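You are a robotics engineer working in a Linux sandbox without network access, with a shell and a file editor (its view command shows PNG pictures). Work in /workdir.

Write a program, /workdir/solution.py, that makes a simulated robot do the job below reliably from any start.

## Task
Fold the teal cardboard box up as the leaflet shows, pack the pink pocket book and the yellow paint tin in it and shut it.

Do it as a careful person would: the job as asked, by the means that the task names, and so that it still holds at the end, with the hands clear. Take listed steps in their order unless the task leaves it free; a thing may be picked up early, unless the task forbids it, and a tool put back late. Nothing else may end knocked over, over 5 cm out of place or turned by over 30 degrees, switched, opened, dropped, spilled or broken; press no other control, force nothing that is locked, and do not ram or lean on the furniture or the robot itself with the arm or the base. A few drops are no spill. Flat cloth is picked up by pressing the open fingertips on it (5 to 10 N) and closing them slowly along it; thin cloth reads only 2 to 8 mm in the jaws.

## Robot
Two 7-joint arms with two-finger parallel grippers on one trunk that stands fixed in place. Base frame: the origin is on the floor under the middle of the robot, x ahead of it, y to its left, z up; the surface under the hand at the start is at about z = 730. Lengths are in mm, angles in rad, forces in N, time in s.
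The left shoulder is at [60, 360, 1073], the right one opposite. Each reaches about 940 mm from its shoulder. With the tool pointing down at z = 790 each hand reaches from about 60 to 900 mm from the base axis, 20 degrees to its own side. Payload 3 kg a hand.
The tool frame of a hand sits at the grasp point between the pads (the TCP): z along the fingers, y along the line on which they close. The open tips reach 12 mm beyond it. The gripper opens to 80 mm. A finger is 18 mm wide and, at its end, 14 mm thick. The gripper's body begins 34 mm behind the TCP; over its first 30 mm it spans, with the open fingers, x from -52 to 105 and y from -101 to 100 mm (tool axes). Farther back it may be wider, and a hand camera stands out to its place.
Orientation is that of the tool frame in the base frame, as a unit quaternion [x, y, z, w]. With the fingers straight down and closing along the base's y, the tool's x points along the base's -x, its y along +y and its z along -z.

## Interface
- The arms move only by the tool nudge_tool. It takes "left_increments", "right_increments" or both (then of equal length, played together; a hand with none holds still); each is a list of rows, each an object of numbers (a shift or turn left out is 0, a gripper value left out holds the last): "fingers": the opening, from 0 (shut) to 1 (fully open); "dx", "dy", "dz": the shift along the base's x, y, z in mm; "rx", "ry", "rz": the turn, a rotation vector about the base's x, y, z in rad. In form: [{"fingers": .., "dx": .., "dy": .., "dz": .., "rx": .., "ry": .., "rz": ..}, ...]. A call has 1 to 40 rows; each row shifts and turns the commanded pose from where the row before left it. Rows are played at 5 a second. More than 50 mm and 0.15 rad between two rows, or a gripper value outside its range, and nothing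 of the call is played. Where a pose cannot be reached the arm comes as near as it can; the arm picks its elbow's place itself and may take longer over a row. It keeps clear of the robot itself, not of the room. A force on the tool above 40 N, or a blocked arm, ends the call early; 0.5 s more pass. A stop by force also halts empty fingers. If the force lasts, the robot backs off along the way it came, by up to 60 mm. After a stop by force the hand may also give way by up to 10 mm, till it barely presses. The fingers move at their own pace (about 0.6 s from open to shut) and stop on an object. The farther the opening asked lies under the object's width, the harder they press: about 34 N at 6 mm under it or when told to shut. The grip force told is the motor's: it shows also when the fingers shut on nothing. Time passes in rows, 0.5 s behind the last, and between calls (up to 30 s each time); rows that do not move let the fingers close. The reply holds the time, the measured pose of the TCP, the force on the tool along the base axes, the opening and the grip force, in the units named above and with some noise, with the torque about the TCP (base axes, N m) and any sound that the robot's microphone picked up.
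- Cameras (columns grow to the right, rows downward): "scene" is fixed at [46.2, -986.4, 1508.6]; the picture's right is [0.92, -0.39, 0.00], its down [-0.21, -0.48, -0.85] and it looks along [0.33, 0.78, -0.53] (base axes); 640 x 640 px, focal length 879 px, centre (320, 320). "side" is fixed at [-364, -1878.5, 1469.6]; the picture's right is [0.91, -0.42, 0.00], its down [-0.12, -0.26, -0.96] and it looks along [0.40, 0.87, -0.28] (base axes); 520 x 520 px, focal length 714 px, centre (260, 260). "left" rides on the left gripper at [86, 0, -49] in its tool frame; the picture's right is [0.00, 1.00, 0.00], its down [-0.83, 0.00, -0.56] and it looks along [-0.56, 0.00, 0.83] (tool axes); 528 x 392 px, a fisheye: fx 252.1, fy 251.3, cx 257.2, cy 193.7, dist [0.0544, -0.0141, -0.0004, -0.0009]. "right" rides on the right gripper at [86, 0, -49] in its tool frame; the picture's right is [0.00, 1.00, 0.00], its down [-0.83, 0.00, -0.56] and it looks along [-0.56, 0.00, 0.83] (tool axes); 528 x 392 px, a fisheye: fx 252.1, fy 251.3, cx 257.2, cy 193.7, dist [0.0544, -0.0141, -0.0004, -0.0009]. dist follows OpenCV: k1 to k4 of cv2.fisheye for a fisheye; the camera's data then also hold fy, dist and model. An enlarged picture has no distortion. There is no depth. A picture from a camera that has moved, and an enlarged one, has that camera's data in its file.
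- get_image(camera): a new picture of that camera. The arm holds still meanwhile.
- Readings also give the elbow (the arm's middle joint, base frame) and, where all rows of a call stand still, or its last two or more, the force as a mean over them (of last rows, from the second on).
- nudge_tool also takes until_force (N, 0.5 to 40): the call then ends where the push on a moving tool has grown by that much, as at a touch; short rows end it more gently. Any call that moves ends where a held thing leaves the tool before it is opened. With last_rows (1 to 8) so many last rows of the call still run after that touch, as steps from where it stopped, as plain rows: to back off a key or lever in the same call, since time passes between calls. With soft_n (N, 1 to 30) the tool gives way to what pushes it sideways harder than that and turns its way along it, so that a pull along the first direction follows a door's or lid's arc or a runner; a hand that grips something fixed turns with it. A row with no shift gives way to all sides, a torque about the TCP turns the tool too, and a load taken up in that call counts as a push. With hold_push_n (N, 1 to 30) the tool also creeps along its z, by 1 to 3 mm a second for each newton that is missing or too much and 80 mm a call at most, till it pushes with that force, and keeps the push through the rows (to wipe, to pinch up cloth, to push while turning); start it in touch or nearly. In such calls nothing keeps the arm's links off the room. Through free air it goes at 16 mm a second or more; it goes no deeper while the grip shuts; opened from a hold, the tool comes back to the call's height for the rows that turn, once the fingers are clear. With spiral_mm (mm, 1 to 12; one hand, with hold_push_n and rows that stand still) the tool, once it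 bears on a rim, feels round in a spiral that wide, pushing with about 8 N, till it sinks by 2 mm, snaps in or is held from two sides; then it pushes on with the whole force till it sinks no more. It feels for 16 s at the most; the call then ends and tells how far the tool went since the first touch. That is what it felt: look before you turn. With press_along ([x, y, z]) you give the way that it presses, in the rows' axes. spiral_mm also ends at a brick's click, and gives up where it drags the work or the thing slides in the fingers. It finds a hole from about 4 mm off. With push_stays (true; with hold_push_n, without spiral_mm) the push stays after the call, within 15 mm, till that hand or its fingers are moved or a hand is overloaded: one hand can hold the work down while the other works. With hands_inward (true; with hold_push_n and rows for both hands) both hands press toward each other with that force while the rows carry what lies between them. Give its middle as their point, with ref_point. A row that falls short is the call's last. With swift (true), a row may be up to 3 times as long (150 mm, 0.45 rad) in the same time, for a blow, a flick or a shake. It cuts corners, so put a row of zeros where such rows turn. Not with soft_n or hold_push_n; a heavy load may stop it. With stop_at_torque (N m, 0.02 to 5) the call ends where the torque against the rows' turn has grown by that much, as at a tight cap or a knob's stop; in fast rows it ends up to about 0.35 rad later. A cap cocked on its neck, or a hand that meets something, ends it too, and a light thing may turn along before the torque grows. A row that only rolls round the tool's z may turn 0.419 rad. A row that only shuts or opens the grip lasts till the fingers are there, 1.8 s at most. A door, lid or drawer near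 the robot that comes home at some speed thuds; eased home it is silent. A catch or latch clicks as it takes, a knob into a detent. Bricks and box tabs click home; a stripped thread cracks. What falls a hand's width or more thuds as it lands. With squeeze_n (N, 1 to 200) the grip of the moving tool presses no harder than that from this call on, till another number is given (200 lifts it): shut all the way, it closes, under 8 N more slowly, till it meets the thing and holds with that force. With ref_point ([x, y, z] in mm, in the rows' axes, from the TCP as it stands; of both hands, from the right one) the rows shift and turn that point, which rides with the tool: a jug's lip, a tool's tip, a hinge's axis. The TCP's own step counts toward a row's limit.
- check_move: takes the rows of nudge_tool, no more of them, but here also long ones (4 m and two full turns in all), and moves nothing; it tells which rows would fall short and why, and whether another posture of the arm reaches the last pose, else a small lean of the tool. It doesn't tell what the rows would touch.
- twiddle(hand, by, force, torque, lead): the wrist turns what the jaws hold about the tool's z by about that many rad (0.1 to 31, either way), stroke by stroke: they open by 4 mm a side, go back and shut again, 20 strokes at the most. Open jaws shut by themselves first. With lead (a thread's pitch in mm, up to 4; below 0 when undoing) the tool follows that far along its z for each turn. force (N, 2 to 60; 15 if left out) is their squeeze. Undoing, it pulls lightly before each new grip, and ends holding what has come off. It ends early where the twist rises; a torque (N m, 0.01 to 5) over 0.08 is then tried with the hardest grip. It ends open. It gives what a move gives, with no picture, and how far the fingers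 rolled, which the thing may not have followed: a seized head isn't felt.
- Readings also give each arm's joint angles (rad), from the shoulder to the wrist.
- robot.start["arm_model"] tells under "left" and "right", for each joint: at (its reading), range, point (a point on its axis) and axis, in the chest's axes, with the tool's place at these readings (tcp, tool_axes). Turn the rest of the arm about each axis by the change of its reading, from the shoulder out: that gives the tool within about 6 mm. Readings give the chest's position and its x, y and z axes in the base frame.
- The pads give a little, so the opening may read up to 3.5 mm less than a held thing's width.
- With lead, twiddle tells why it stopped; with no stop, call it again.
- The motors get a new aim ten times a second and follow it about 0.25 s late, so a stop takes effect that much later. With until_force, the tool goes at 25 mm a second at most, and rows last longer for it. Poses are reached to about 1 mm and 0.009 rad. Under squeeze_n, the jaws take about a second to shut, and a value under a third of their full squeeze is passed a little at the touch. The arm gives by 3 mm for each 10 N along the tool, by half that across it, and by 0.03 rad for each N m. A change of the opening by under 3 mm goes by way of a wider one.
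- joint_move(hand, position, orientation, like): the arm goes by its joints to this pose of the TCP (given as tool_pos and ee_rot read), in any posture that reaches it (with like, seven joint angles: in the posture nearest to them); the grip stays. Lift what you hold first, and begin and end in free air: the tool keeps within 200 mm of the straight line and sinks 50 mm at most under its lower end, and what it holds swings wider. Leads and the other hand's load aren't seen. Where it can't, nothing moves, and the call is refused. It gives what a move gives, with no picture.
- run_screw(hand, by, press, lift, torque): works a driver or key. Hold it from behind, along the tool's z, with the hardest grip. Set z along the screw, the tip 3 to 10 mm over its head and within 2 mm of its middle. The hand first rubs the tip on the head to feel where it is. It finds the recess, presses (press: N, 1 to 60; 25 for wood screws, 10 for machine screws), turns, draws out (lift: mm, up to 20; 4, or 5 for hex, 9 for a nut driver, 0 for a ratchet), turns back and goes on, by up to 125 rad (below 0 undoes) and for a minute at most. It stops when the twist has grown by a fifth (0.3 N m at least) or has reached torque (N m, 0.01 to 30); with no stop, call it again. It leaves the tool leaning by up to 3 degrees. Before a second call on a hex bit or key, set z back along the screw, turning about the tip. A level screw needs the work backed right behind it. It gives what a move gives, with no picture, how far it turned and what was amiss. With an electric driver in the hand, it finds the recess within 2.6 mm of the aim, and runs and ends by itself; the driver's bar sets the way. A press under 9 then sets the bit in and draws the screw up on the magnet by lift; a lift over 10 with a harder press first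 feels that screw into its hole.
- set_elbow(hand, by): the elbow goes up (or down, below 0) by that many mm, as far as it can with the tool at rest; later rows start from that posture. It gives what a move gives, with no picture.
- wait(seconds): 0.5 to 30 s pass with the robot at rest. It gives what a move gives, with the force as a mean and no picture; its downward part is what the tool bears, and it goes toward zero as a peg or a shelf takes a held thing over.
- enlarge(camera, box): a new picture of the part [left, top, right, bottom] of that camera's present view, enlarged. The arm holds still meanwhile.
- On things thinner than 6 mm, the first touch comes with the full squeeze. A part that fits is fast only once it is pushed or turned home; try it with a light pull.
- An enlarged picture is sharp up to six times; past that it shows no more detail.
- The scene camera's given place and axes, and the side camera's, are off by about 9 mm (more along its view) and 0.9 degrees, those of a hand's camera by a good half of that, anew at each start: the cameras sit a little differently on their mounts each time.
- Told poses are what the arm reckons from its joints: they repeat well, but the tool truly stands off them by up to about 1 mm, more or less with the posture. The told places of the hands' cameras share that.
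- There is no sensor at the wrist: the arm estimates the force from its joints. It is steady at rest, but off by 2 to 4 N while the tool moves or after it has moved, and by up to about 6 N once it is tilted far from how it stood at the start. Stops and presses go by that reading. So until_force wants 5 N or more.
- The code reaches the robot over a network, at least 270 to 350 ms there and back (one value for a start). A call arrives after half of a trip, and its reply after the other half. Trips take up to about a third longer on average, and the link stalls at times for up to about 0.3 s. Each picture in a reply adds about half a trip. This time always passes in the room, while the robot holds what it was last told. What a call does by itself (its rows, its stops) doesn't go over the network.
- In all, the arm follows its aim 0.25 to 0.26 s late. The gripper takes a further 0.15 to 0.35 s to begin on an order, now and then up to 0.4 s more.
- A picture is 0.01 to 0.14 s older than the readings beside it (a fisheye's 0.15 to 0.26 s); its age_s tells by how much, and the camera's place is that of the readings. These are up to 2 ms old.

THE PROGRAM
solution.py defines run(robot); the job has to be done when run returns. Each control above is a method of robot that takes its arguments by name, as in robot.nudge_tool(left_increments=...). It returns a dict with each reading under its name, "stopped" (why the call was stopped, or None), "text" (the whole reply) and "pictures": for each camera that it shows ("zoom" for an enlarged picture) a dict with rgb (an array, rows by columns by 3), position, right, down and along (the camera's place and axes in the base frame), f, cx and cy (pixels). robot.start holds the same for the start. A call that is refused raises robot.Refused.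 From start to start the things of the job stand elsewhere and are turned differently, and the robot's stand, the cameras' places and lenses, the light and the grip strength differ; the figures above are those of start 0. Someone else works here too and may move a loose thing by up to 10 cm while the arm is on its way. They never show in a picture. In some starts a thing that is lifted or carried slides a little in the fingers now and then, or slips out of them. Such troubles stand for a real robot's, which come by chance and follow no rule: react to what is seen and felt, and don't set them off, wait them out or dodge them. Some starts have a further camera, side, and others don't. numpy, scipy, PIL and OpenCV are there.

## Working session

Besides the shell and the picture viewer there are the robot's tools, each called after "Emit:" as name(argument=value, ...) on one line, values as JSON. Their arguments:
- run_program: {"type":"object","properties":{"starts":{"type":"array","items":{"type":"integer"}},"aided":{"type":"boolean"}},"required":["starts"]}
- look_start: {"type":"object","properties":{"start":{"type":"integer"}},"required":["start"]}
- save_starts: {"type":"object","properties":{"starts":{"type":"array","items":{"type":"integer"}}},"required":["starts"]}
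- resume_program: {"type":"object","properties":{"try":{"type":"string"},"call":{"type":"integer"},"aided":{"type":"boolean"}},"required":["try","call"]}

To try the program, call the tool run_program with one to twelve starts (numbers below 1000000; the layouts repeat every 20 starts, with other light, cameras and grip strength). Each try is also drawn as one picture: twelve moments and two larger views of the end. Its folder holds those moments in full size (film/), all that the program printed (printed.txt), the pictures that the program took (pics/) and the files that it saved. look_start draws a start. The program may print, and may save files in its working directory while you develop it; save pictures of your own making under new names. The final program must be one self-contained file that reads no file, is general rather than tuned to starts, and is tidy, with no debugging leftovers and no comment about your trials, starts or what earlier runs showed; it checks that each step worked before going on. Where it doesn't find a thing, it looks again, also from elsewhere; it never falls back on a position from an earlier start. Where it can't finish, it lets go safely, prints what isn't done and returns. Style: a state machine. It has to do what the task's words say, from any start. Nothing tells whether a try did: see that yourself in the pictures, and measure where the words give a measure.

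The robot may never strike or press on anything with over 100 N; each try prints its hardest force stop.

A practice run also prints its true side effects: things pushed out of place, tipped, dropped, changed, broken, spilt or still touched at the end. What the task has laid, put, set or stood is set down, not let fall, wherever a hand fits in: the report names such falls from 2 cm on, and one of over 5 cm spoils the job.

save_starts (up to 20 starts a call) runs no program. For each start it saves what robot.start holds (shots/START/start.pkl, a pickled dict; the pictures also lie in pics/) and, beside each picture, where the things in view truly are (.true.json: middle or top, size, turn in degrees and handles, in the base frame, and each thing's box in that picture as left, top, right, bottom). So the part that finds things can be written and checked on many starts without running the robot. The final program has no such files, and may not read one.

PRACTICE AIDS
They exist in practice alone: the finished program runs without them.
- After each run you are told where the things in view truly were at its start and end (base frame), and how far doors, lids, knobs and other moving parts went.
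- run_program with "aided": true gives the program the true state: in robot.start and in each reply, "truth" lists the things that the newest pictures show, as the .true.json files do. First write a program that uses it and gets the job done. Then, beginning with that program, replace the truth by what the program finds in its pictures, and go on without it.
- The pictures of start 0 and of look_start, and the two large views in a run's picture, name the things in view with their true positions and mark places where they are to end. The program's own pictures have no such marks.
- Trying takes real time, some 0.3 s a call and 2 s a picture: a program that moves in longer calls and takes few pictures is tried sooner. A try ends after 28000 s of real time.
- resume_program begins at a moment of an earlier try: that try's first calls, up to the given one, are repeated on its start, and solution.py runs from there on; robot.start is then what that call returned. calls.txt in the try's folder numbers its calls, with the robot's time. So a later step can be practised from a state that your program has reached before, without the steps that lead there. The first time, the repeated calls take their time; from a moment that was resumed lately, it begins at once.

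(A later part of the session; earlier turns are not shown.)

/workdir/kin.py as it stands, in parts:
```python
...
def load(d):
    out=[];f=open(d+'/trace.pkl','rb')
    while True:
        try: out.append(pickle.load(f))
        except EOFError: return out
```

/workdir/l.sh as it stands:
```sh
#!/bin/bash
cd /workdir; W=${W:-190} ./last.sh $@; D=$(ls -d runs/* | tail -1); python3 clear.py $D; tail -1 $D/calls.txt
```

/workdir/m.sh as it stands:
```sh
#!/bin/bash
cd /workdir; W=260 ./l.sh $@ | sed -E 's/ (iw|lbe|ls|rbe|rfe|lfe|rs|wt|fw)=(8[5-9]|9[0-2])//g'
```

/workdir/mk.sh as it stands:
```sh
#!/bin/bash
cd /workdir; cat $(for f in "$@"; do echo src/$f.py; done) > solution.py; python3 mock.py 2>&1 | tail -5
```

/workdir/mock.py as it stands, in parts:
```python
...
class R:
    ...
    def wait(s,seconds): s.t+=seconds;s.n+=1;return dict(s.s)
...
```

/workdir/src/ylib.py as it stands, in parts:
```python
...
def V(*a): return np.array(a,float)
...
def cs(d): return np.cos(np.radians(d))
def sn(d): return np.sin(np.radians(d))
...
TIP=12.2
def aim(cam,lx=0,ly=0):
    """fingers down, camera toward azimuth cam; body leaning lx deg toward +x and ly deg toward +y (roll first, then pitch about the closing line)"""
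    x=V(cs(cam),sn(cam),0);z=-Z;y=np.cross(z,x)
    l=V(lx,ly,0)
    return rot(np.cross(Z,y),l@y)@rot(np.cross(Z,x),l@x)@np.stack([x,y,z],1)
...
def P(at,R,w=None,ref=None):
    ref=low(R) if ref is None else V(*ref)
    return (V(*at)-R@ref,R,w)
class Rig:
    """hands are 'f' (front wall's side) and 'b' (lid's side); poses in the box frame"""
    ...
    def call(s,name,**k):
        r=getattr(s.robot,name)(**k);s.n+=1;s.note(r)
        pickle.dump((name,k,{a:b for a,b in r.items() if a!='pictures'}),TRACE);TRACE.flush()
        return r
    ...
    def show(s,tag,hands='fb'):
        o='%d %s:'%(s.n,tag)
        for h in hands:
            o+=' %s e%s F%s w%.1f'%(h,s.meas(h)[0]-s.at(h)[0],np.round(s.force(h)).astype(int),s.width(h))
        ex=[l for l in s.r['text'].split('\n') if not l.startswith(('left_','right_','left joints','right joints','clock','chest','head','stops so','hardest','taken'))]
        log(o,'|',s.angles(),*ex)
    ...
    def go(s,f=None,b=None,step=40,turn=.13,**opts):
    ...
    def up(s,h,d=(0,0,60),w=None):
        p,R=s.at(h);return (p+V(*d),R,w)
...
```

```bash
cd /workdir; ls runs/003_start0 runs/003_start0/pics; find . -name "*leaf*" | head; ls /workdir/runs/ | wc -l; ls -la /workdir/runs/00*/ | head -60
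```

```text
runs/003_start0:
calls.txt
film
film.png
out.pkl
pics
printed.txt
solution.py

runs/003_start0/pics:
000_left.json
000_left.png
000_right.json
000_right.png
000_scene.json
000_scene.png
000_side.json
000_side.png
002_right.json
002_right.png
003_zoom.json
003_zoom.png
004_zoom.json
004_zoom.png
005_zoom.json
005_zoom.png
006_zoom.json
006_zoom.png
007_zoom.json
007_zoom.png
009_zoom.json
009_zoom.png
011_right.json
011_right.png
012_zoom.json
012_zoom.png
013_zoom.json
013_zoom.png
015_zoom.json
015_zoom.png
016_zoom.json
016_zoom.png
017_zoom.json
017_zoom.png
018_zoom.json
018_zoom.png
019_zoom.json
019_zoom.png
61
/workdir/runs/002_start12/:
total 1460
drwxr-xr-x  4 agent agent   4096 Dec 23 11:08 .
drwxr-xr-x 63 agent agent   4096 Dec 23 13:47 ..
-rw-r--r--  1 agent agent     37 Jan  1  1970 calls.txt
drwxr-xr-x  2 agent agent   4096 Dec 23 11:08 film
-rw-r--r--  1 agent agent 832657 Jan  1  1970 film.png
drwxr-xr-x  2 agent agent   4096 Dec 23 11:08 pics
-rw-r--r--  1 agent agent   7444 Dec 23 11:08 printed.txt
-rw-r--r--  1 agent agent 625197 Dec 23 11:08 sc.png
-rw-r--r--  1 agent agent    468 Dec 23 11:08 solution.py

/workdir/runs/003_start0/:
total 7264
drwxr-xr-x  4 agent agent    4096 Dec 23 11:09 .
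drwxr-xr-x 63 agent agent    4096 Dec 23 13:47 ..
-rw-r--r--  1 agent agent     297 Jan  1  1970 calls.txt
drwxr-xr-x  2 agent agent    4096 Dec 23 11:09 film
-rw-r--r--  1 agent agent  926266 Jan  1  1970 film.png
-rw-r--r--  1 agent agent 6479587 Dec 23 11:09 out.pkl
drwxr-xr-x  2 agent agent    4096 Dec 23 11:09 pics
-rw-r--r--  1 agent agent      46 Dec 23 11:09 printed.txt
-rw-r--r--  1 agent agent     907 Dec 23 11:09 solution.py

/workdir/runs/004_start6/:
total 1320
drwxr-xr-x  4 agent agent   4096 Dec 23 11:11 .
drwxr-xr-x 63 agent agent   4096 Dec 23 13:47 ..
-rw-r--r--  1 agent agent     35 Jan  1  1970 calls.txt
drwxr-xr-x  2 agent agent   4096 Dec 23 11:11 film
-rw-r--r--  1 agent agent 760585 Jan  1  1970 film.png
-rw-r--r--  1 agent agent    159 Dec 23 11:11 log.txt
drwxr-xr-x  2 agent agent   4096 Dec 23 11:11 pics
-rw-r--r--  1 agent agent    572 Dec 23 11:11 printed.txt
-rw-r--r--  1 agent agent 552913 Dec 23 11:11 s002_a.png
-rw-r--r--  1 agent agent   5086 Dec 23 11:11 solution.py

/workdir/runs/005_start6/:
total 7624
drwxr-xr-x  4 agent agent    4096 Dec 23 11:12 .
drwxr-xr-x 63 agent agent    4096 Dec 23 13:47 ..
-rw-r--r--  1 agent agent     140 Jan  1  1970 calls.txt
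drwxr-xr-x  2 agent agent    4096 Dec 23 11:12 film
-rw-r--r--  1 agent agent  791715 Jan  1  1970 film.png
-rw-r--r--  1 agent agent    3950 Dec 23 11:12 log.txt
-rw-r--r--  1 agent agent 4917452 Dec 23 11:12 out.pkl
drwxr-xr-x  2 agent agent    4096 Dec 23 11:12 pics
-rw-r--r--  1 agent agent       0 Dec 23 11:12 printed.txt
-rw-r--r--  1 agent agent  553361 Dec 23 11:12 s002_a.png
-rw-r--r--  1 agent agent  478190 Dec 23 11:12 s003_az.png
-rw-r--r--  1 agent agent  544335 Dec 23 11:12 s005_b.png
-rw-r--r--  1 agent agent  477528 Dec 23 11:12 s006_bz.png
-rw-r--r--  1 agent agent    5096 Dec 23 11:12 solution.py

/workdir/runs/006_start6/:
total 2644
drwxr-xr-x  4 agent agent    4096 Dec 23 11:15 .
drwxr-xr-x 63 agent agent    4096 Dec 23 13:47 ..
-rw-r--r--  1 agent agent     880 Jan  1  1970 calls.txt
drwxr-xr-x  2 agent agent    4096 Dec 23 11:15 film
```

```bash
cd /workdir; cat mont.py; python3 mont.py tmp/a.png 3 528 0 runs/003_start0/pics/009_zoom.png runs/003_start0/pics/003_zoom.png runs/003_start0/pics/004_zoom.png runs/003_start0/pics/005_zoom.png runs/003_start0/pics/006_zoom.png runs/003_start0/pics/007_zoom.png
```

```text
import sys
from PIL import Image, ImageDraw
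def mont(files,out,cols=3,w=None,rot=0):
    ims=[Image.open(f).convert('RGB') for f in files]
    if rot: ims=[i.rotate(rot,expand=True) for i in ims]
    if w: ims=[i.resize((w,int(i.height*w/i.width)),Image.LANCZOS) for i in ims]
    W=max(i.width for i in ims);H=max(i.height for i in ims)
    rows=(len(ims)+cols-1)//cols
    M=Image.new('RGB',(W*cols,H*rows))
    for k,i in enumerate(ims):
        ImageDraw.Draw(i).text((3,3),files[k].split('/')[-1][:-4],fill=(255,255,0))
        M.paste(i,(W*(k%cols),H*(k//cols)))
    M.save(out)
if __name__=='__main__':
    mont(sys.argv[5:],sys.argv[1],int(sys.argv[2]),int(sys.argv[3]) or None,int(sys.argv[4]))
```

View /workdir/tmp/a.png

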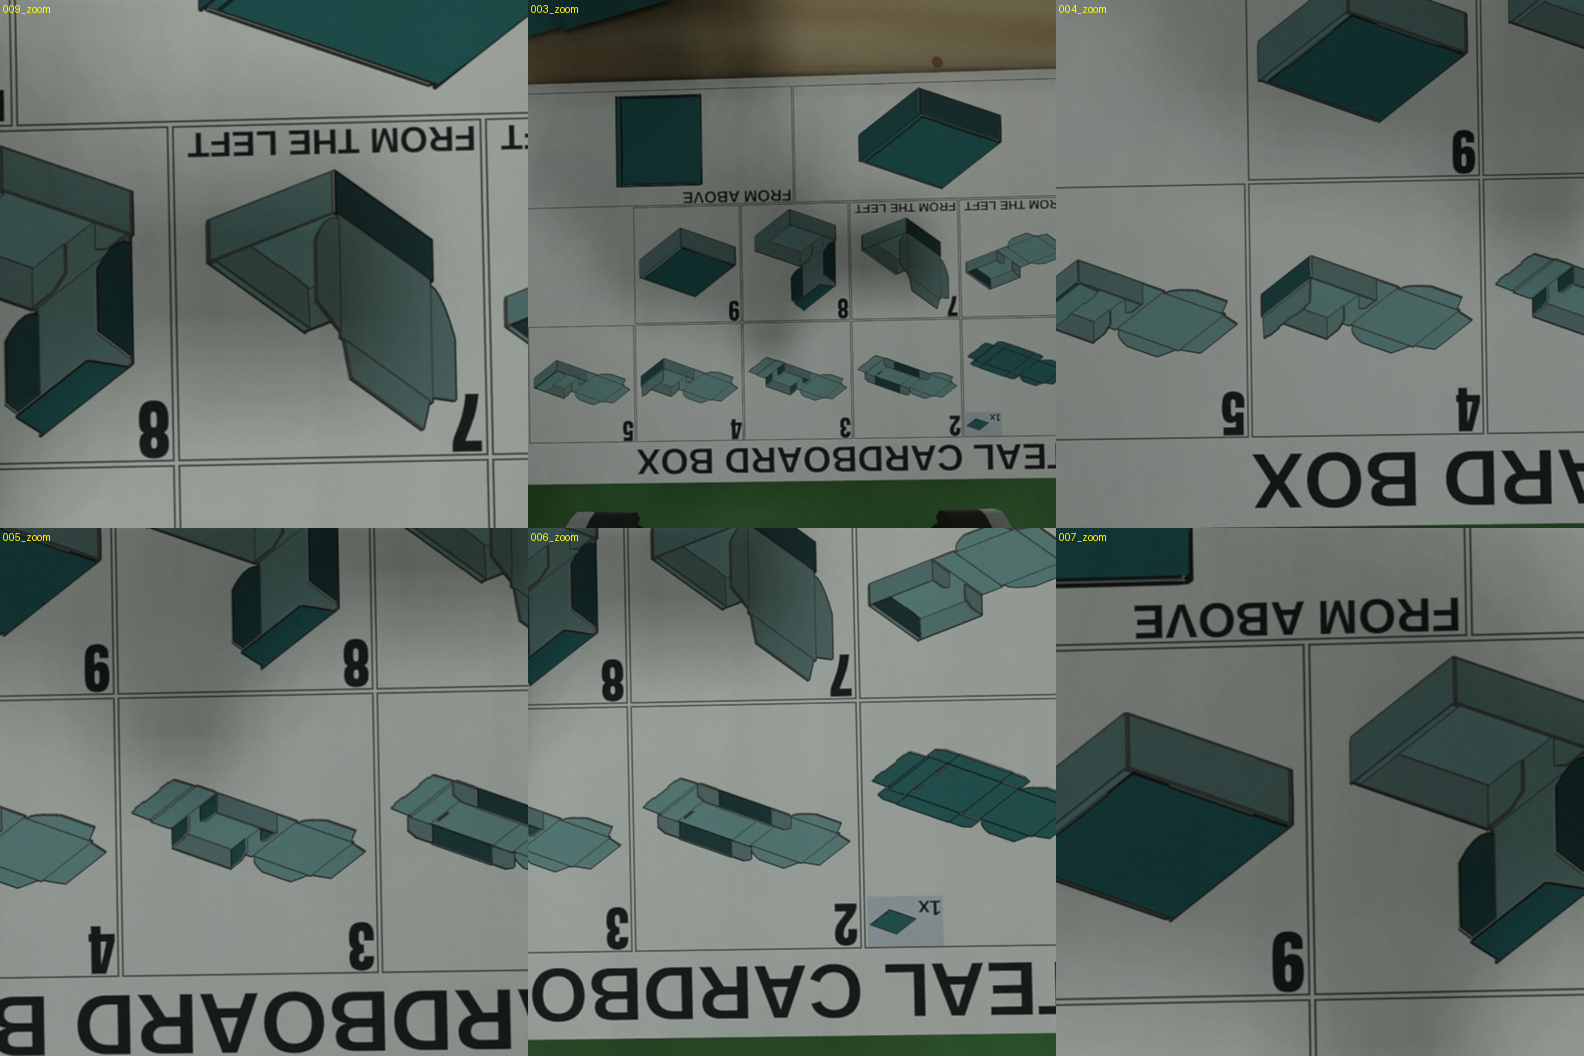

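```bash
cd /workdir; cat > src/s5.py <<'E'
def tuck(g,S=45):
    R=aim(90,0,10);W=50
    def F(y,z,x=0): return P((x,y,z),R,W,(-9,0,TIP))
    def lid(f,r=S,deep=0): return F(76.7-r*cs(f)+1.5*sn(f),49.4+r*sn(f)+1.5*cs(f)-deep)
    g.go(b=[8,lid(40,80),lid(38,S,1)]);g.show('slid')
    Rf=aim(-90,0,-10)
    def E(y,z,x=0): return P((x,y,z),Rf,44,(-9,0,TIP))
    g.go(f=[4,g.up('f',(0,0,12)),30,g.up('f',(0,-50,14))]);g.show('free')
    g.go(b=[2]+[lid(f,S,1.5) for f in(32,26,21)]);g.show('21')
    g.go(f=[E(-115,64),E(-95,64),3,E(-86,63)]);g.show('near')
    g.go(f=[3,E(-78,59)]);g.show('78')
    g.go(f=[3,E(-70,56.5),E(-64,56)]);g.show('64')
    g.go(b=[1.5,lid(14,S,3)]);g.show('14')
    g.go(b=[1.5,lid(10,S,3.5)]);g.show('10')
    g.go(f=[3,E(-72,56),20,E(-90,60)]);g.show('back')
    g.go(b=[1.5,lid(5,S,4)]);g.show('5')
    g.go(b=[1.5,lid(0,S,4)]);g.show('0')
    g.go(f=[E(-80,75),E(-48,70),3,E(-48,50)]);g.show('press')
    g.wait(15)
    g.go(b=[2,g.up('b',(0,0,12)),40,g.up('b',(0,50,100))]);g.show('off')
    for i in range(3): g.go(f=[2,g.up('f',(0,0,8))]);g.show('up','f')
    g.go(f=[4,g.up('f',(0,0,30)),40,g.up('f',(0,-60,90))]);g.show('off','f')
    g.wait(30);g.go(b=g.up('b',(0,0,1)));g.show('later','b')
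E
cat > src/e24.py <<'E'
def run(robot):
    g=Rig(robot);g.cmd['f']=(g.cmd['f'][0]-V(1,.3,5.4),g.cmd['f'][1])
    tuck(g)
E
FROM=062:10 ./mk.sh ylib s2 s5 e24
```

```text
mock ok, 82 s c12 18 block/block; c14 17 block/block
[-0.29, 0.33, 0.87, 2.37, -0.24, 0.47, -0.75] [-0.97, 0.27, 1.32, 2.49, -0.17, 0.55, -1.16]
```

Emit:
resume_program(try="062_start16", call=116, aided=true)

```text
start 16: the program ran to its end; ended at 456 s after 20 calls; force stops 0; side effects: none; picture: runs/063_start16/film.png
truly, at the start (base frame, mm): teal cardboard box middle [464.0, -48.0, 731.0], turned 3.0 degrees; pink pocket book middle [451.0, 388.0, 740.0], turned 88.0 degrees; teal cardboard box inside top [464.0, -47.0, 733.0], turned 3.0 degrees; yellow paint tin middle [569.0, 335.0, 739.0], turned -33.0 degrees; teal cardboard box right front ear middle [574.0, -145.0, 731.0], turned to -0.0 degrees (shut 90.0, open 0.0); teal cardboard box front wall middle [469.0, -149.0, 731.0], turned to -0.0 degrees (shut 90.0, open 0.0); teal cardboard box wall top middle [470.0, -176.0, 731.0], turned to -0.0 degrees (shut 90.0, open 0.0); teal cardboard box inner wall middle [472.0, -203.0, 731.0], turned to 0.0 degrees (shut 90.0, open 0.0); teal cardboard box right side middle [569.0, -43.0, 731.0], turned to -0.0 degrees (shut 90.0, open 0.0); teal cardboard box left front ear middle [364.0, -156.0, 731.0], turned to -0.0 degrees (shut 90.0, open 0.0); teal cardboard box left side middle [358.0, -54.0, 731.0], turned to -0.0 degrees (shut 90.0, open 0.0); teal cardboard box right back ear middle [564.0, 57.0, 731.0], turned to 0.0 degrees (shut 90.0, open 0.0); teal cardboard box back wall middle [459.0, 52.0, 731.0], turned to -0.0 degrees (shut 90.0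, open 0.0); teal cardboard box lid flap middle [449.0, 239.0, 731.0], turned to 0.0 degrees (shut 90.0, open 0.0); box leaflet middle [810.0, -33.0, 863.0], turned -80.0 degrees; teal cardboard box lid middle [454.0, 148.0, 731.0], turned to 0.0 degrees (shut 90.0, open 0.0)
truly, at the end (base frame, mm): teal cardboard box middle [494.0, -51.0, 731.0], turned 4.0 degrees; pink pocket book middle [451.0, 388.0, 740.0], turned 88.0 degrees; yellow paint tin middle [569.0, 335.0, 739.0], turned -33.0 degrees; teal cardboard box wall top middle [499.0, -124.0, 780.0], turned to 87.2 degrees (shut 90.0, open 0.0); teal cardboard box back wall middle [488.0, 27.0, 756.0], turned to 87.5 degrees (shut 90.0, open 0.0); teal cardboard box lid middle [493.0, -44.0, 778.0], turned to 93.8 degrees (shut 90.0, open 0.0); teal cardboard box left back ear middle [434.0, 19.0, 756.0], turned to 89.4 degrees (shut 90.0, open 0.0); teal cardboard box right back ear middle [543.0, 26.0, 756.0], turned to 89.4 degrees (shut 90.0, open 0.0); teal cardboard box front wall middle [499.0, -127.0, 756.0], turned to 89.4 degrees (shut 90.0, open 0.0); teal cardboard box lid flap middle [498.0, -116.0, 757.0], turned to 85.9 degrees (shut 90.0, open 0.0); teal cardboard box left lid wing middle [417.0, -51.0, 760.0], turned to 90.0 degrees (shut 90.0, open 0.0); teal cardboard box right lid wing middle [569.0, -41.0, 760.0], turned to 92.7 degrees (shut 90.0, open 0.0); teal cardboard box left side middle [412.0, -56.0, 756.0], turned to 89.5 degrees (shut 90.0, open 0.0); teal cardboard box right side middle [575.0, -45.0, 756.0], turned to 89.5 degrees (shut 90.0, open 0.0); box leaflet middle [812.0, -33.0, 863.0], turned -80.0 degrees; purple sample album middle [737.0, -402.0, 730.0],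 turned -90.0 degrees
truly, parts that move: teal cardboard box right front ear turns from 90 (shut) to 0 (open) degrees: -0 at the start, -0 to -0 on the way, -0 at the end; teal cardboard box front wall turns from 90 (shut) to 0 (open) degrees: -0 at the start, -0 to 89.4 on the way, 89.4 at the end; teal cardboard box wall top turns from 90 (shut) to 0 (open) degrees: -0 at the start, -0 to 87.2 on the way, 87.2 at the end; teal cardboard box inner wall turns from 90 (shut) to 0 (open) degrees: 0 at the start, 0 to 0 on the way, 0 at the end; teal cardboard box right side turns from 90 (shut) to 0 (open) degrees: -0 at the start, -0 to 89.5 on the way, 89.5 at the end; teal cardboard box left front ear turns from 90 (shut) to 0 (open) degrees: -0 at the start, -0 to -0 on the way, -0 at the end; teal cardboard box left side turns from 90 (shut) to 0 (open) degrees: -0 at the start, -0 to 89.5 on the way, 89.5 at the end; teal cardboard box right back ear turns from 90 (shut) to 0 (open) degrees: 0 at the start, 0 to 90 on the way, 89.4 at the end
```

```bash
cd /workdir; ./m.sh
```

```text
runs/063_start16
1 slid: f e[1. 0.2 5.4] F[-1 -1 13] w77.8 b e[ 0.6 -1.2 1.4] F[2 1 2] w49.9 | box [0 0 1] y4 t0 bw=90 llw=90 l=52 lf=79 rlw=93
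2 free: f e[-0.3 0.8 1. ] F[1 1 1] w78.0 b e[ 0.8 -1.6 1.7] F[3 3 0] w49.9 | box [ 0 -1 1] y4 t0 bw=90 llw=90 l=51 lf=79 rlw=93
3 21: f e[-0.6 0.6 0.9] F[ 0 -1 0] w78.0 b e[ 0.5 -0.9 1.5] F[2 1 2] w49.9 | box [ 0 -2 1] y4 t0 bw=90 llw=90 l=68 lf=79 rlw=93
4 near: f e[-0.8 -0.2 0.9] F[0 0 2] w43.9 b e[ 0.5 -0.5 1.2] F[1 1 0] w49.9 | box [ 0 -2 1] y4 t0 bw=90 llw=90 l=69 lf=79 rlw=93
5 78: f e[-0.7 0.1 0.8] F[-1 -2 2] w43.9 b e[ 0.5 -0.4 1.3] F[1 2 2] w49.9 | box [ 0 -2 1] y4 t0 bw=90 llw=90 l=69 lf=83 rlw=93
6 64: f e[-0.7 0.8 0.5] F[ 0 -1 0] w43.7 b e[ 0.5 -0.5 1.7] F[0 2 3] w49.9 | box [ 0 -2 1] y4 t0 bw=90 llw=90 l=68 lf=105 rlw=93
7 14: f e[-0.7 0.4 0.6] F[-1 -3 0] w43.9 b e[ 0.9 -1.1 3.3] F[0 2 5] w49.9 | box [ 0 -3 1] y4 t0 bw=90 llw=90 l=75 lf=109 rlw=93
8 10: f e[-0.7 -0.3 0.4] F[-1 -3 -1] w43.7 b e[ 1. -1.1 5.1] F[-1 3 8] w49.9 | box [ 1 -3 1] y4 t0 bw=90 llw=90 l=77 lf=111 rlw=93
9 back: f e[-0.7 0.7 1.3] F[0 1 1] w43.9 b e[ 1. -1.7 2.2] F[0 2 2] w49.9 | box [ 1 -3 1] y4 t0 bw=90 llw=90 l=83 lf=96 rlw=93
10 5: f e[-0.7 0.5 1.4] F[1 1 0] w43.9 b e[ 0.7 -1.3 3.2] F[0 1 5] w49.9 | box [ 0 -3 1] y4 t0 bw=90 llw=90 l=90 lf=90 rlw=93
11 0: f e[-0.8 0.6 1.5] F[0 0 0] w43.9 b e[ 1. -1.1 5.8] F[-2 4 12] w49.9 | box [ 0 -3 1] y4 t0 bw=90 llw=90 l=92 lf=88 rlw=93
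12 press: f e[-0.9 0.1 0.7] F[0 0 1] w43.9 b e[ 1.3 -1.4 5.8] F[-1 4 13] w49.9 | box [ 1 -3 1] y4 t0 bw=90 llw=90 l=92 lf=88 rlw=93
14 off: f e[-0.8 0.1 0.7] F[0 0 0] w43.9 b e[ 0.1 -1.5 0.5] F[ 2 0 -1] w49.9 | box [ 1 -4 1] y4 t0 bw=88 llw=90 l=94 lf=86 rlw=93
15 up: f e[-1. 0.6 0.7] F[1 0 0] w43.9 | box [ 1 -4 1] y4 t0 bw=88 llw=90 l=94 lf=86 rlw=93
16 up: f e[-0.3 -0.1 1. ] F[0 1 2] w43.9 | box [ 1 -4 1] y4 t0 bw=88 llw=90 l=94 lf=86 rlw=93
17 up: f e[-0.6 0.1 0.5] F[0 1 0] w43.9 | box [ 1 -4 1] y4 t0 bw=88 llw=90 l=94 lf=86 rlw=93
18 off: f e[-0.8 -0.6 0.2] F[0 0 1] w43.9 | box [ 1 -4 1] y4 t0 bw=88 llw=90 l=94 lf=86 rlw=93
20 later: b e[ 0.4 -1.6 0.6] F[1 1 0] w49.9 | box [ 1 -4 1] y4 t0 bw=88 llw=90 l=94 lf=86 rlw=93
runs/063_start16 min 15 block block call 13 []
136 455.7 s nudge_tool
```

```bash
cd /workdir; python3 - <<'E'
import pickle,json,glob,numpy as np
np.set_printoptions(precision=0,suppress=True,linewidth=200)
for s in range(20):
    st=pickle.load(open(f'shots/{s}/start.pkl','rb'));T={}
    for f in glob.glob(f'shots/{s}/pics/*.true.json'):
        for t in json.load(open(f))['things']: T[t['name']]=t
    def d(n):
        t=T.get(n)
        return '%4.0f %4.0f %4.0f'%(*t['centre'][:2],t['yaw']) if t else '      -       '
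    oth=[n for n in T if not n.startswith(('teal card','pink pocket','yellow paint','box leaf'))]
    print('%2d'%s,'box',d('teal cardboard box'),T['teal cardboard box']['foot_top_z'][0],'| leaf',d('box leaflet'),'| book',d('pink pocket book'),'| tin',d('yellow paint tin'),'| L',np.array(st['left_tool_pos']),'R',np.array(st['right_tool_pos']),len(oth))
E
python3 mont.py tmp/a.png 5 380 0 $(for s in $(seq 0 19); do echo shots/$s/pics/000_scene.png; done)
```

```text
 0 box  433   -8 -170 730.0 | leaf  696  101  -89 | book  385  450  -47 | tin  508  322  170 | L [484. 423. 966.] R [601.  23. 989.] 0
 1 box  443  -55   10 730.0 | leaf       -        | book  558  314  -97 | tin  429  437 -118 | L [ 384.  408. 1064.] R [ 480.  -69. 1007.] 0
 2 box  547   40  147 730.0 | leaf       -        | book  461  437  124 | tin  500  274   35 | L [ 403.  325. 1072.] R [516. -83. 983.] 0
 3 box  469   57 -166 730.0 | leaf  742  148  -94 | book  351  377  121 | tin  537  371  111 | L [394. 398. 998.] R [590. -22. 978.] 0
 4 box  544  -13   39 730.0 | leaf       -        | book  524  367  -94 | tin  712  424  138 | L [ 454.  345. 1067.] R [ 483.  -40. 1019.] 0
 5 box  523  -18   24 730.0 | leaf       -        | book  474  348 -152 | tin  503  467  -58 | L [ 532.  390. 1035.] R [ 409.  -34. 1065.] 0
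 6 box  429  -12    5 730.0 | leaf  724  101  -90 | book  390  406  140 | tin  521  395  -83 | L [493. 443. 967.] R [ 538.   15. 1057.] 0
 7 box  417  -25   -1 730.0 | leaf       -        | book  344  416 -120 | tin  488  416   17 | L [439. 381. 997.] R [ 484.  -37. 1026.] 0
 8 box  478  -91   -5 730.0 | leaf       -        | book  467  407  -69 | tin  599  356  105 | L [ 446.  435. 1024.] R [481. -63. 999.] 0
 9 box  587   21  134 730.0 | leaf       -        | book  443  374 -128 | tin  608  332   35 | L [ 438.  399. 1000.] R [ 479.  -75. 1048.] 0
10 box  473    3   16 730.0 | leaf  731   35  -94 | book  328  425 -173 | tin  672  416  107 | L [419. 335. 990.] R [ 483.  -44. 1044.] 0
11 box  476  -94   -7 730.0 | leaf  785   35  -80 | book  380  308   -3 | tin  417  420   97 | L [395. 396. 980.] R [ 632.  -32. 1040.] 1
12 box  368   -9  -19 730.0 | leaf  667  -14  -95 | book  385  350  110 | tin  609  325 -107 | L [529. 417. 968.] R [484. -14. 970.] 0
13 box  618  -23   44 730.0 | leaf       -        | book  724  362  -19 | tin  605  468  167 | L [473. 390. 984.] R [ 558.  -99. 1019.] 0
14 box  379  -26    4 730.0 | leaf  657  141  -76 | book  283  337  177 | tin  506  461   80 | L [ 354.  434. 1028.] R [ 564.   12. 1002.] 0
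15 box  454   91 -168 730.0 | leaf       -        | book  503  390  -37 | tin  690  389 -134 | L [433. 421. 991.] R [ 543.   -2. 1030.] 0
16 box  464  -48    3 730.0 | leaf  810  -33  -80 | book  451  388   88 | tin  569  335  -33 | L [ 465.  279. 1052.] R [ 531. -138.  969.] 0
17 box  579  -40   24 730.0 | leaf       -        | book  538  355  -80 | tin  667  391 -125 | L [ 438.  347. 1042.] R [484. -44. 977.] 0
18 box  411   -2   20 730.0 | leaf  712   35  -82 | book  339  469 -156 | tin  547  434  108 | L [ 352.  436. 1039.] R [ 537.   -8. 1017.] 0
19 box  581   10 -173 730.0 | leaf       -        | book  504  386  -94 | tin  447  254   91 | L [ 534.  386. 1063.] R [481. -61. 968.] 0
```

View /workdir/tmp/a.png

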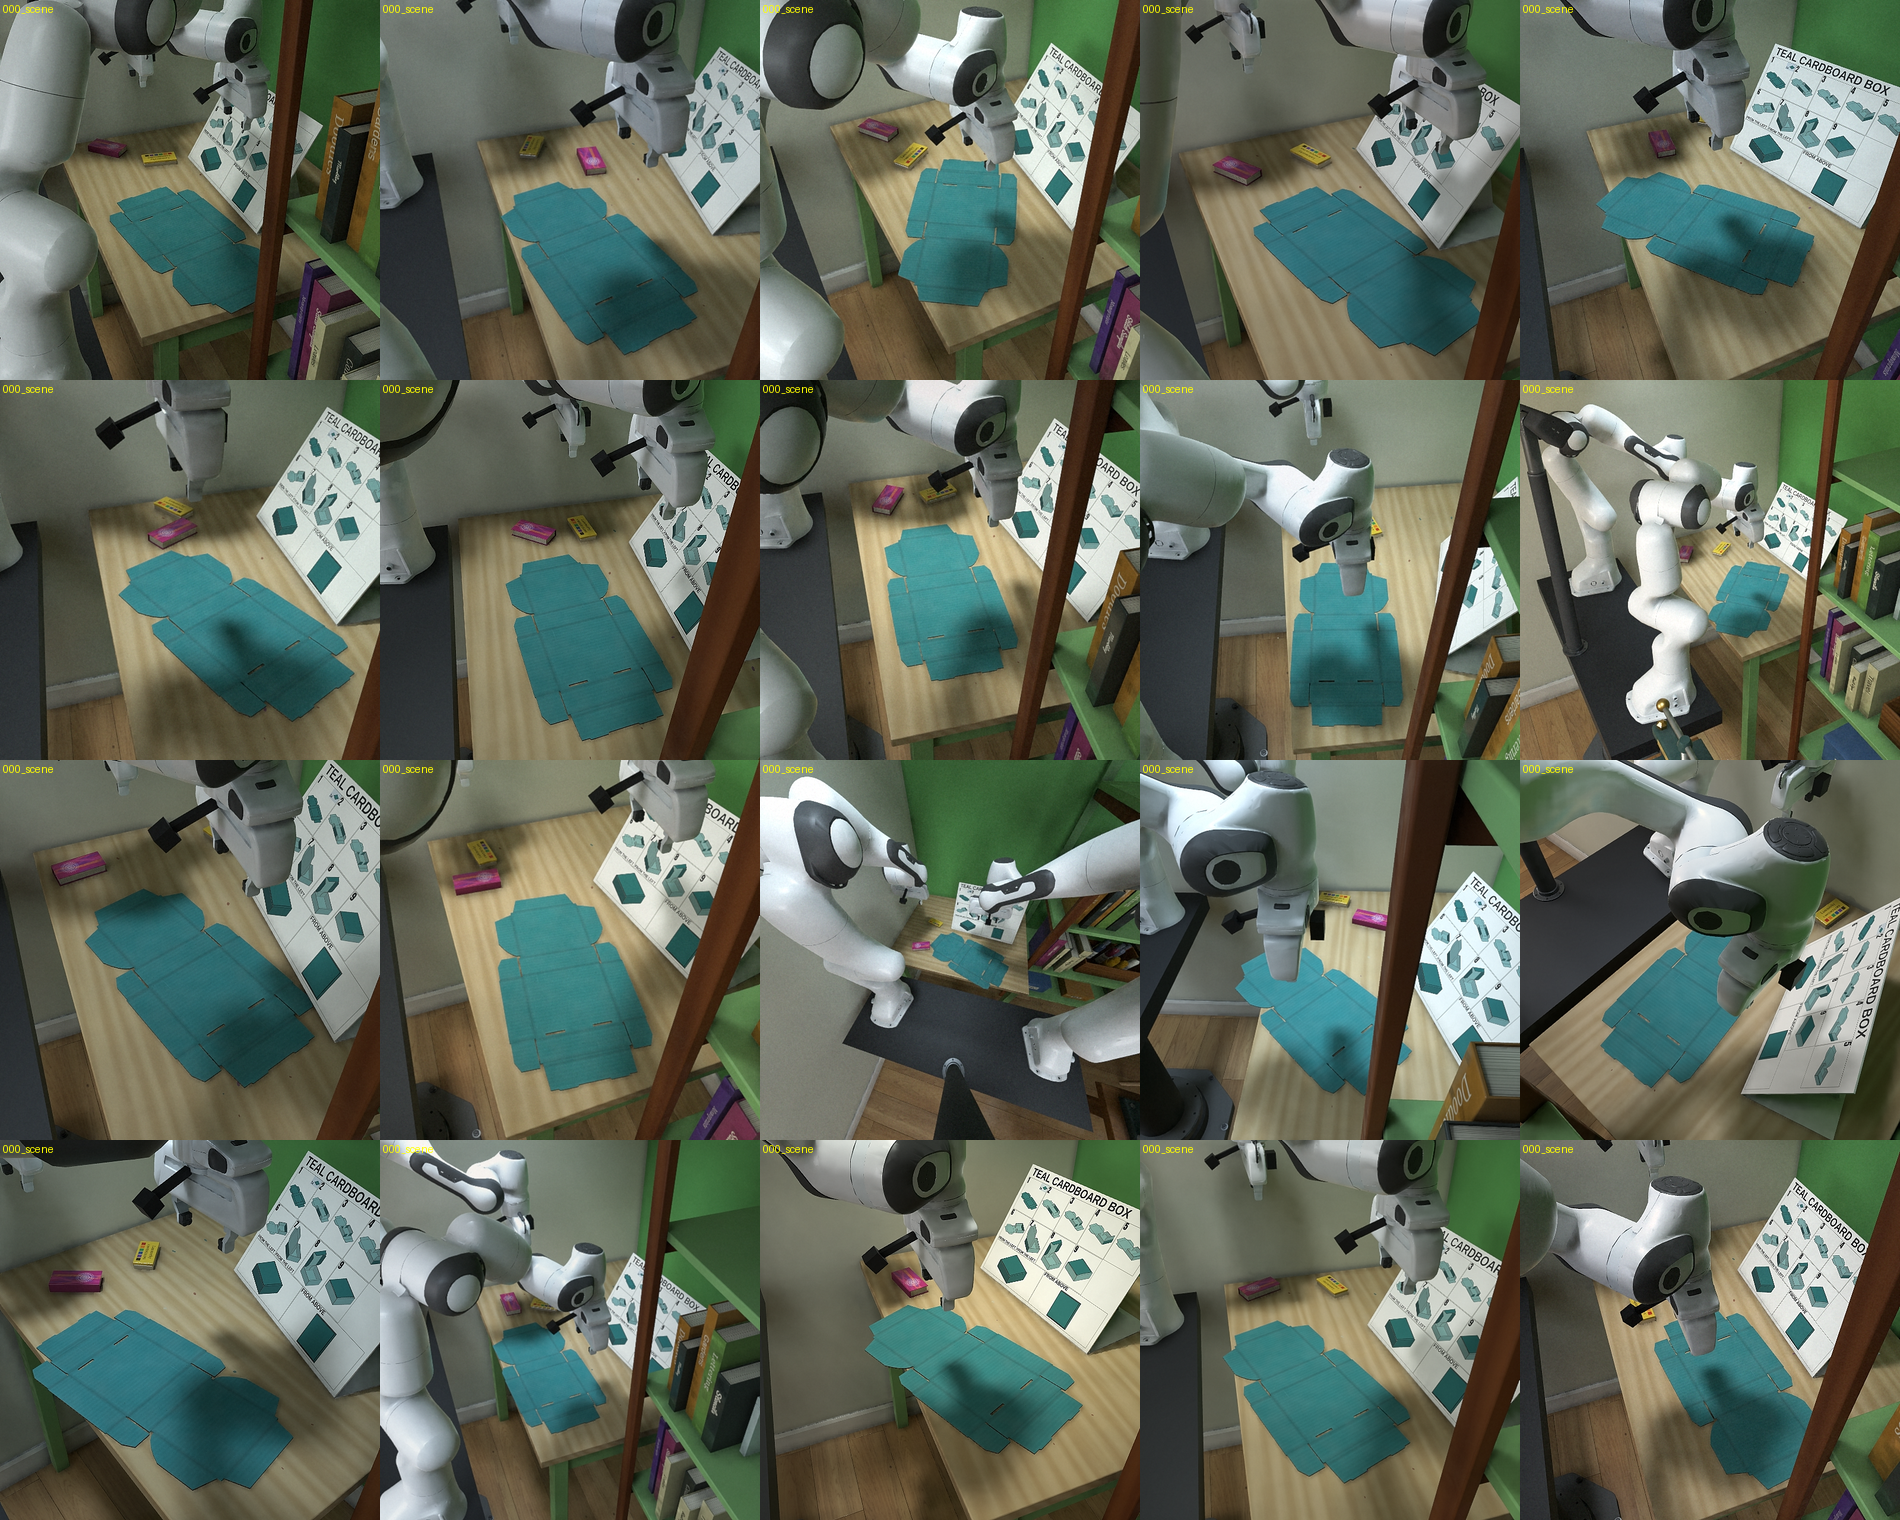

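```bash
cd /workdir; cat > src/e25.py <<'E'
def run(robot):
    g=Rig(robot);c=g.c.copy();mid=c+g.R@V(0,60,0)
    g.c=V(0,0,730);g.R=np.eye(3);g.M=np.eye(3);g.H={'f':'right','b':'left'}
    out=[]
    def shoot():
        for h in('left','right'):
            r=g.call('get_image',camera=h);out.append((h,r['pictures'][h],{k:v for k,v in g.r.items() if k!='pictures'}))
    g.go(f=[g.up('f',(-30,0,30)),(V(330,-190,350),aim(180,14),6)],b=[g.up('b',(-30,-20,30)),(V(330,190,350),aim(180,14),6)]);shoot()
    x=min(mid[0],g.T['box leaflet']['centre'][0]-280)
    g.go(f=(V(x,mid[1]-130,210),aim(-90,0,0),6),b=(V(x,mid[1]+130,210),aim(90,0,0),6));shoot()
    g.go(f=(V(x-40,c[1]-90,110),aim(-90,0,-12),6),b=(V(x+20,c[1]+90,110),aim(90,0,12),6));shoot()
    g.go(f=(V(x,-130,250),aim(-135,0,0),80),b=(V(x+30,300,230),aim(180,20,0),80));shoot()
    pickle.dump((out,g.T),open('out.pkl','wb'))
E
./mk.sh ylib e25
```

```text
mock ok, 11 s 
[0.33, 0.01, -0.21, 2.31, 0.05, 1.16, 0.09] [0.59, -0.13, -0.07, 2.47, -0.01, 0.8, -0.25]
```

Emit:
run_program(starts=[0,1,2,3,4,5,6,7,8,9,10,11], aided=true)

```text
start 0: the program ran to its end; ended at 4 s after 2 calls; force stops 1, the hardest at 40 N; side effects: none; picture: runs/064_start0/film.png
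truly, at the start (base frame, mm): teal cardboard box middle [433.0, -8.0, 731.0], turned -170.0 degrees; pink pocket book middle [385.0, 450.0, 740.0], turned -47.0 degrees; teal cardboard box inside top [433.0, -9.0, 733.0], turned -170.0 degrees; yellow paint tin middle [508.0, 322.0, 739.0], turned 170.0 degrees; box leaflet middle [696.0, 101.0, 863.0], turned -89.0 degrees; teal cardboard box left side middle [537.0, 11.0, 731.0], turned to -0.0 degrees (shut 90.0, open 0.0); teal cardboard box left back ear middle [554.0, -88.0, 731.0], turned to 0.0 degrees (shut 90.0, open 0.0); teal cardboard box left front ear middle [519.0, 112.0, 731.0], turned to -0.0 degrees (shut 90.0, open 0.0); teal cardboard box front wall middle [416.0, 92.0, 731.0], turned to -0.0 degrees (shut 90.0, open 0.0); teal cardboard box back wall middle [451.0, -107.0, 731.0], turned to -0.0 degrees (shut 90.0, open 0.0); teal cardboard box wall top middle [411.0, 119.0, 731.0], turned to -0.0 degrees (shut 90.0, open 0.0); teal cardboard box left lid wing middle [562.0, -187.0, 731.0], turned to 0.0 degrees (shut 90.0, open 0.0); teal cardboard box inner wall middle [406.0, 145.0, 731.0], turned to 0.0 degrees (shut 90.0, open 0.0); teal cardboard box lid middle [467.0, -201.0, 731.0], turned to 0.0 degrees (shut 90.0, open 0.0); teal cardboard box right side middle [329.0, -26.0, 731.0], turned to 0.0 degrees (shut 90.0, open 0.0); teal cardboard box right back ear middle [347.0, -125.0, 731.0], turned to 0.0 degrees (shut 90.0, open 0.0)
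truly, at the end (base frame, mm): teal cardboard box middle [433.0, -8.0, 731.0], turned -170.0 degrees; pink pocket book middle [385.0, 450.0, 740.0], turned -47.0 degrees; teal cardboard box inside top [433.0, -9.0, 733.0], turned -170.0 degrees; yellow paint tin middle [508.0, 322.0, 739.0], turned 170.0 degrees; box leaflet middle [696.0, 101.0, 863.0], turned -89.0 degrees; teal cardboard box left back ear middle [554.0, -88.0, 731.0], turned to 0.0 degrees (shut 90.0, open 0.0); teal cardboard box left side middle [537.0, 11.0, 731.0], turned to -0.0 degrees (shut 90.0, open 0.0); teal cardboard box back wall middle [451.0, -107.0, 731.0], turned to -0.0 degrees (shut 90.0, open 0.0); teal cardboard box left lid wing middle [562.0, -187.0, 731.0], turned to 0.0 degrees (shut 90.0, open 0.0); teal cardboard box left front ear middle [519.0, 112.0, 731.0], turned to -0.0 degrees (shut 90.0, open 0.0); teal cardboard box lid middle [467.0, -201.0, 731.0], turned to 0.0 degrees (shut 90.0, open 0.0); teal cardboard box front wall middle [416.0, 92.0, 731.0], turned to -0.0 degrees (shut 90.0, open 0.0); teal cardboard box right back ear middle [347.0, -125.0, 731.0], turned to 0.0 degrees (shut 90.0, open 0.0); teal cardboard box wall top middle [411.0, 119.0, 731.0], turned to -0.0 degrees (shut 90.0, open 0.0); brown sample album middle [629.0, -412.0, 1096.0], turned -90.0 degrees; teal cardboard box right side middle [329.0, -26.0, 731.0], turned to 0.0 degrees (shut 90.0, open 0.0)
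truly, parts that move: teal cardboard box left side turns from 90 (shut) to 0 (open) degrees: -0 at the start, -0 to -0 on the way, -0 at the end; teal cardboard box left back ear turns from 90 (shut) to 0 (open) degrees: 0 at the start, 0 to 0 on the way, 0 at the end; teal cardboard box left front ear turns from 90 (shut) to 0 (open) degrees: -0 at the start, -0 to -0 on the way, -0 at the end; teal cardboard box front wall turns from 90 (shut) to 0 (open) degrees: -0 at the start, -0 to -0 on the way, -0 at the end; teal cardboard box back wall turns from 90 (shut) to 0 (open) degrees: -0 at the start, -0 to -0 on the way, -0 at the end; teal cardboard box wall top turns from 90 (shut) to 0 (open) degrees: -0 at the start, -0 to -0 on the way, -0 at the end; teal cardboard box left lid wing turns from 90 (shut) to 0 (open) degrees: 0 at the start, 0 to 0 on the way, 0 at the end; teal cardboard box inner wall turns from 90 (shut) to 0 (open) degrees: 0 at the start, 0 to 0 on the way, 0 at the end

start 1: the program crashed; ended at 4 s after 3 calls; force stops 0; side effects: none; picture: runs/064_start1/film.png
truly, at the start (base frame, mm): teal cardboard box middle [443.0, -55.0, 731.0], turned 10.0 degrees; pink pocket book middle [558.0, 314.0, 740.0], turned -97.0 degrees; teal cardboard box inside top [443.0, -53.0, 733.0], turned 10.0 degrees; yellow paint tin middle [429.0, 437.0, 739.0], turned -118.0 degrees; teal cardboard box right side middle [547.0, -36.0, 731.0], turned to -0.0 degrees (shut 90.0, open 0.0); teal cardboard box front wall middle [461.0, -154.0, 731.0], turned to -0.0 degrees (shut 90.0, open 0.0); teal cardboard box right front ear middle [565.0, -137.0, 731.0], turned to -0.0 degrees (shut 90.0, open 0.0); teal cardboard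 box wall top middle [466.0, -181.0, 731.0], turned to -0.0 degrees (shut 90.0, open 0.0); teal cardboard box back wall middle [425.0, 45.0, 731.0], turned to -0.0 degrees (shut 90.0, open 0.0); teal cardboard box inner wall middle [470.0, -207.0, 731.0], turned to 0.0 degrees (shut 90.0, open 0.0); teal cardboard box right back ear middle [529.0, 63.0, 731.0], turned to 0.0 degrees (shut 90.0, open 0.0); teal cardboard box left side middle [339.0, -73.0, 731.0], turned to -0.0 degrees (shut 90.0, open 0.0); teal cardboard box left front ear middle [357.0, -174.0, 731.0], turned to -0.0 degrees (shut 90.0, open 0.0); teal cardboard box left back ear middle [322.0, 26.0, 731.0], turned to 0.0 degrees (shut 90.0, open 0.0); teal cardboard box lid middle [409.0, 139.0, 731.0], turned to 0.0 degrees (shut 90.0, open 0.0); teal cardboard box right lid wing middle [502.0, 158.0, 731.0], turned to 0.0 degrees (shut 90.0, open 0.0)
truly, at the end (base frame, mm): teal cardboard box middle [443.0, -55.0, 731.0], turned 10.0 degrees; pink pocket book middle [558.0, 314.0, 740.0], turned -97.0 degrees; teal cardboard box inside top [443.0, -53.0, 733.0], turned 10.0 degrees; yellow paint tin middle [429.0, 437.0, 739.0], turned -118.0 degrees; teal cardboard box left front ear middle [357.0, -174.0, 731.0], turned to -0.0 degrees (shut 90.0, open 0.0); teal cardboard box left lid wing middle [314.0, 125.0, 731.0], turned to 0.0 degrees (shut 90.0, open 0.0); teal cardboard box lid flap middle [393.0, 228.0, 731.0], turned to 0.0 degrees (shut 90.0, open 0.0); teal cardboard box lid middle [409.0, 139.0, 731.0], turned to 0.0 degrees (shut 90.0, open 0.0); teal cardboard box left side middle [339.0, -73.0, 731.0], turned to -0.0 degrees (shut 90.0, open 0.0); teal cardboard box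 front wall middle [461.0, -154.0, 731.0], turned to -0.0 degrees (shut 90.0, open 0.0); teal cardboard box wall top middle [466.0, -181.0, 731.0], turned to -0.0 degrees (shut 90.0, open 0.0); teal cardboard box inner wall middle [470.0, -207.0, 731.0], turned to 0.0 degrees (shut 90.0, open 0.0); teal cardboard box left back ear middle [322.0, 26.0, 731.0], turned to 0.0 degrees (shut 90.0, open 0.0); teal cardboard box back wall middle [425.0, 45.0, 731.0], turned to -0.0 degrees (shut 90.0, open 0.0); teal cardboard box right lid wing middle [502.0, 158.0, 731.0], turned to 0.0 degrees (shut 90.0, open 0.0); brown sample album middle [679.0, -412.0, 1096.0], turned -90.0 degrees
truly, parts that move: teal cardboard box right side turns from 90 (shut) to 0 (open) degrees: -0 at the start, -0 to -0 on the way, -0 at the end; teal cardboard box front wall turns from 90 (shut) to 0 (open) degrees: -0 at the start, -0 to -0 on the way, -0 at the end; teal cardboard box right front ear turns from 90 (shut) to 0 (open) degrees: -0 at the start, -0 to -0 on the way, -0 at the end; teal cardboard box wall top turns from 90 (shut) to 0 (open) degrees: -0 at the start, -0 to -0 on the way, -0 at the end; teal cardboard box back wall turns from 90 (shut) to 0 (open) degrees: -0 at the start, -0 to -0 on the way, -0 at the end; teal cardboard box inner wall turns from 90 (shut) to 0 (open) degrees: 0 at the start, 0 to 0 on the way, 0 at the end; teal cardboard box right back ear turns from 90 (shut) to 0 (open) degrees: 0 at the start, 0 to 0 on the way, 0 at the end; teal cardboard box left side turns from 90 (shut) to 0 (open) degrees: -0 at the start, -0 to -0 on the way, -0 at the end
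Traceback (most recent call last):
  File "solution.py", line 151, in run
    x=min(mid[0],g.T['box leaflet']['centre'][0]-280)
                 ~~~^^^^^^^^^^^^^^^
KeyError: 'box leaflet'

start 2: the program crashed; ended at 6 s after 4 calls; force stops 1, the hardest at 62 N; side effects: none; picture: runs/064_start2/film.png
truly, at the start (base frame, mm): teal cardboard box middle [547.0, 40.0, 731.0], turned 147.0 degrees; pink pocket book middle [461.0, 437.0, 740.0], turned 124.0 degrees; teal cardboard box inside top [546.0, 39.0, 733.0], turned 147.0 degrees; yellow paint tin middle [500.0, 274.0, 739.0], turned 35.0 degrees; teal cardboard box back wall middle [493.0, -45.0, 731.0], turned to -0.0 degrees (shut 90.0, open 0.0); teal cardboard box left back ear middle [582.0, -101.0, 731.0], turned to 0.0 degrees (shut 90.0, open 0.0); teal cardboard box lid middle [442.0, -125.0, 731.0], turned to 0.0 degrees (shut 90.0, open 0.0); teal cardboard box left lid wing middle [520.0, -179.0, 731.0], turned to 0.0 degrees (shut 90.0, open 0.0); teal cardboard box left side middle [636.0, -16.0, 731.0], turned to -0.0 degrees (shut 90.0, open 0.0); teal cardboard box right back ear middle [404.0, 13.0, 731.0], turned to 0.0 degrees (shut 90.0, open 0.0); teal cardboard box right lid wing middle [360.0, -76.0, 731.0], turned to 0.0 degrees (shut 90.0, open 0.0); teal cardboard box lid flap middle [393.0, -202.0, 731.0], turned to 0.0 degrees (shut 90.0, open 0.0); teal cardboard box right side middle [458.0, 97.0, 731.0], turned to 0.0 degrees (shut 90.0, open 0.0); teal cardboard box front wall middle [601.0, 125.0, 731.0], turned to -0.0 degrees (shut 90.0, open 0.0); teal cardboard box left front ear middle [691.0, 70.0, 731.0], turned to -0.0 degrees (shut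 90.0, open 0.0); teal cardboard box wall top middle [616.0, 148.0, 731.0], turned to -0.0 degrees (shut 90.0, open 0.0)
truly, at the end (base frame, mm): teal cardboard box middle [547.0, 40.0, 731.0], turned 147.0 degrees; pink pocket book middle [461.0, 437.0, 740.0], turned 124.0 degrees; teal cardboard box inside top [546.0, 39.0, 733.0], turned 147.0 degrees; yellow paint tin middle [500.0, 274.0, 739.0], turned 35.0 degrees; teal cardboard box lid flap middle [393.0, -202.0, 731.0], turned to 0.0 degrees (shut 90.0, open 0.0); teal cardboard box right lid wing middle [360.0, -76.0, 731.0], turned to 0.0 degrees (shut 90.0, open 0.0); teal cardboard box lid middle [442.0, -125.0, 731.0], turned to 0.0 degrees (shut 90.0, open 0.0); teal cardboard box right side middle [458.0, 97.0, 731.0], turned to 0.0 degrees (shut 90.0, open 0.0); teal cardboard box right front ear middle [513.0, 183.0, 731.0], turned to -0.0 degrees (shut 90.0, open 0.0); teal cardboard box left lid wing middle [520.0, -179.0, 731.0], turned to 0.0 degrees (shut 90.0, open 0.0); teal cardboard box right back ear middle [404.0, 13.0, 731.0], turned to 0.0 degrees (shut 90.0, open 0.0); teal cardboard box back wall middle [493.0, -45.0, 731.0], turned to -0.0 degrees (shut 90.0, open 0.0); teal cardboard box left back ear middle [582.0, -101.0, 731.0], turned to 0.0 degrees (shut 90.0, open 0.0); teal cardboard box front wall middle [601.0, 125.0, 731.0], turned to -0.0 degrees (shut 90.0, open 0.0)
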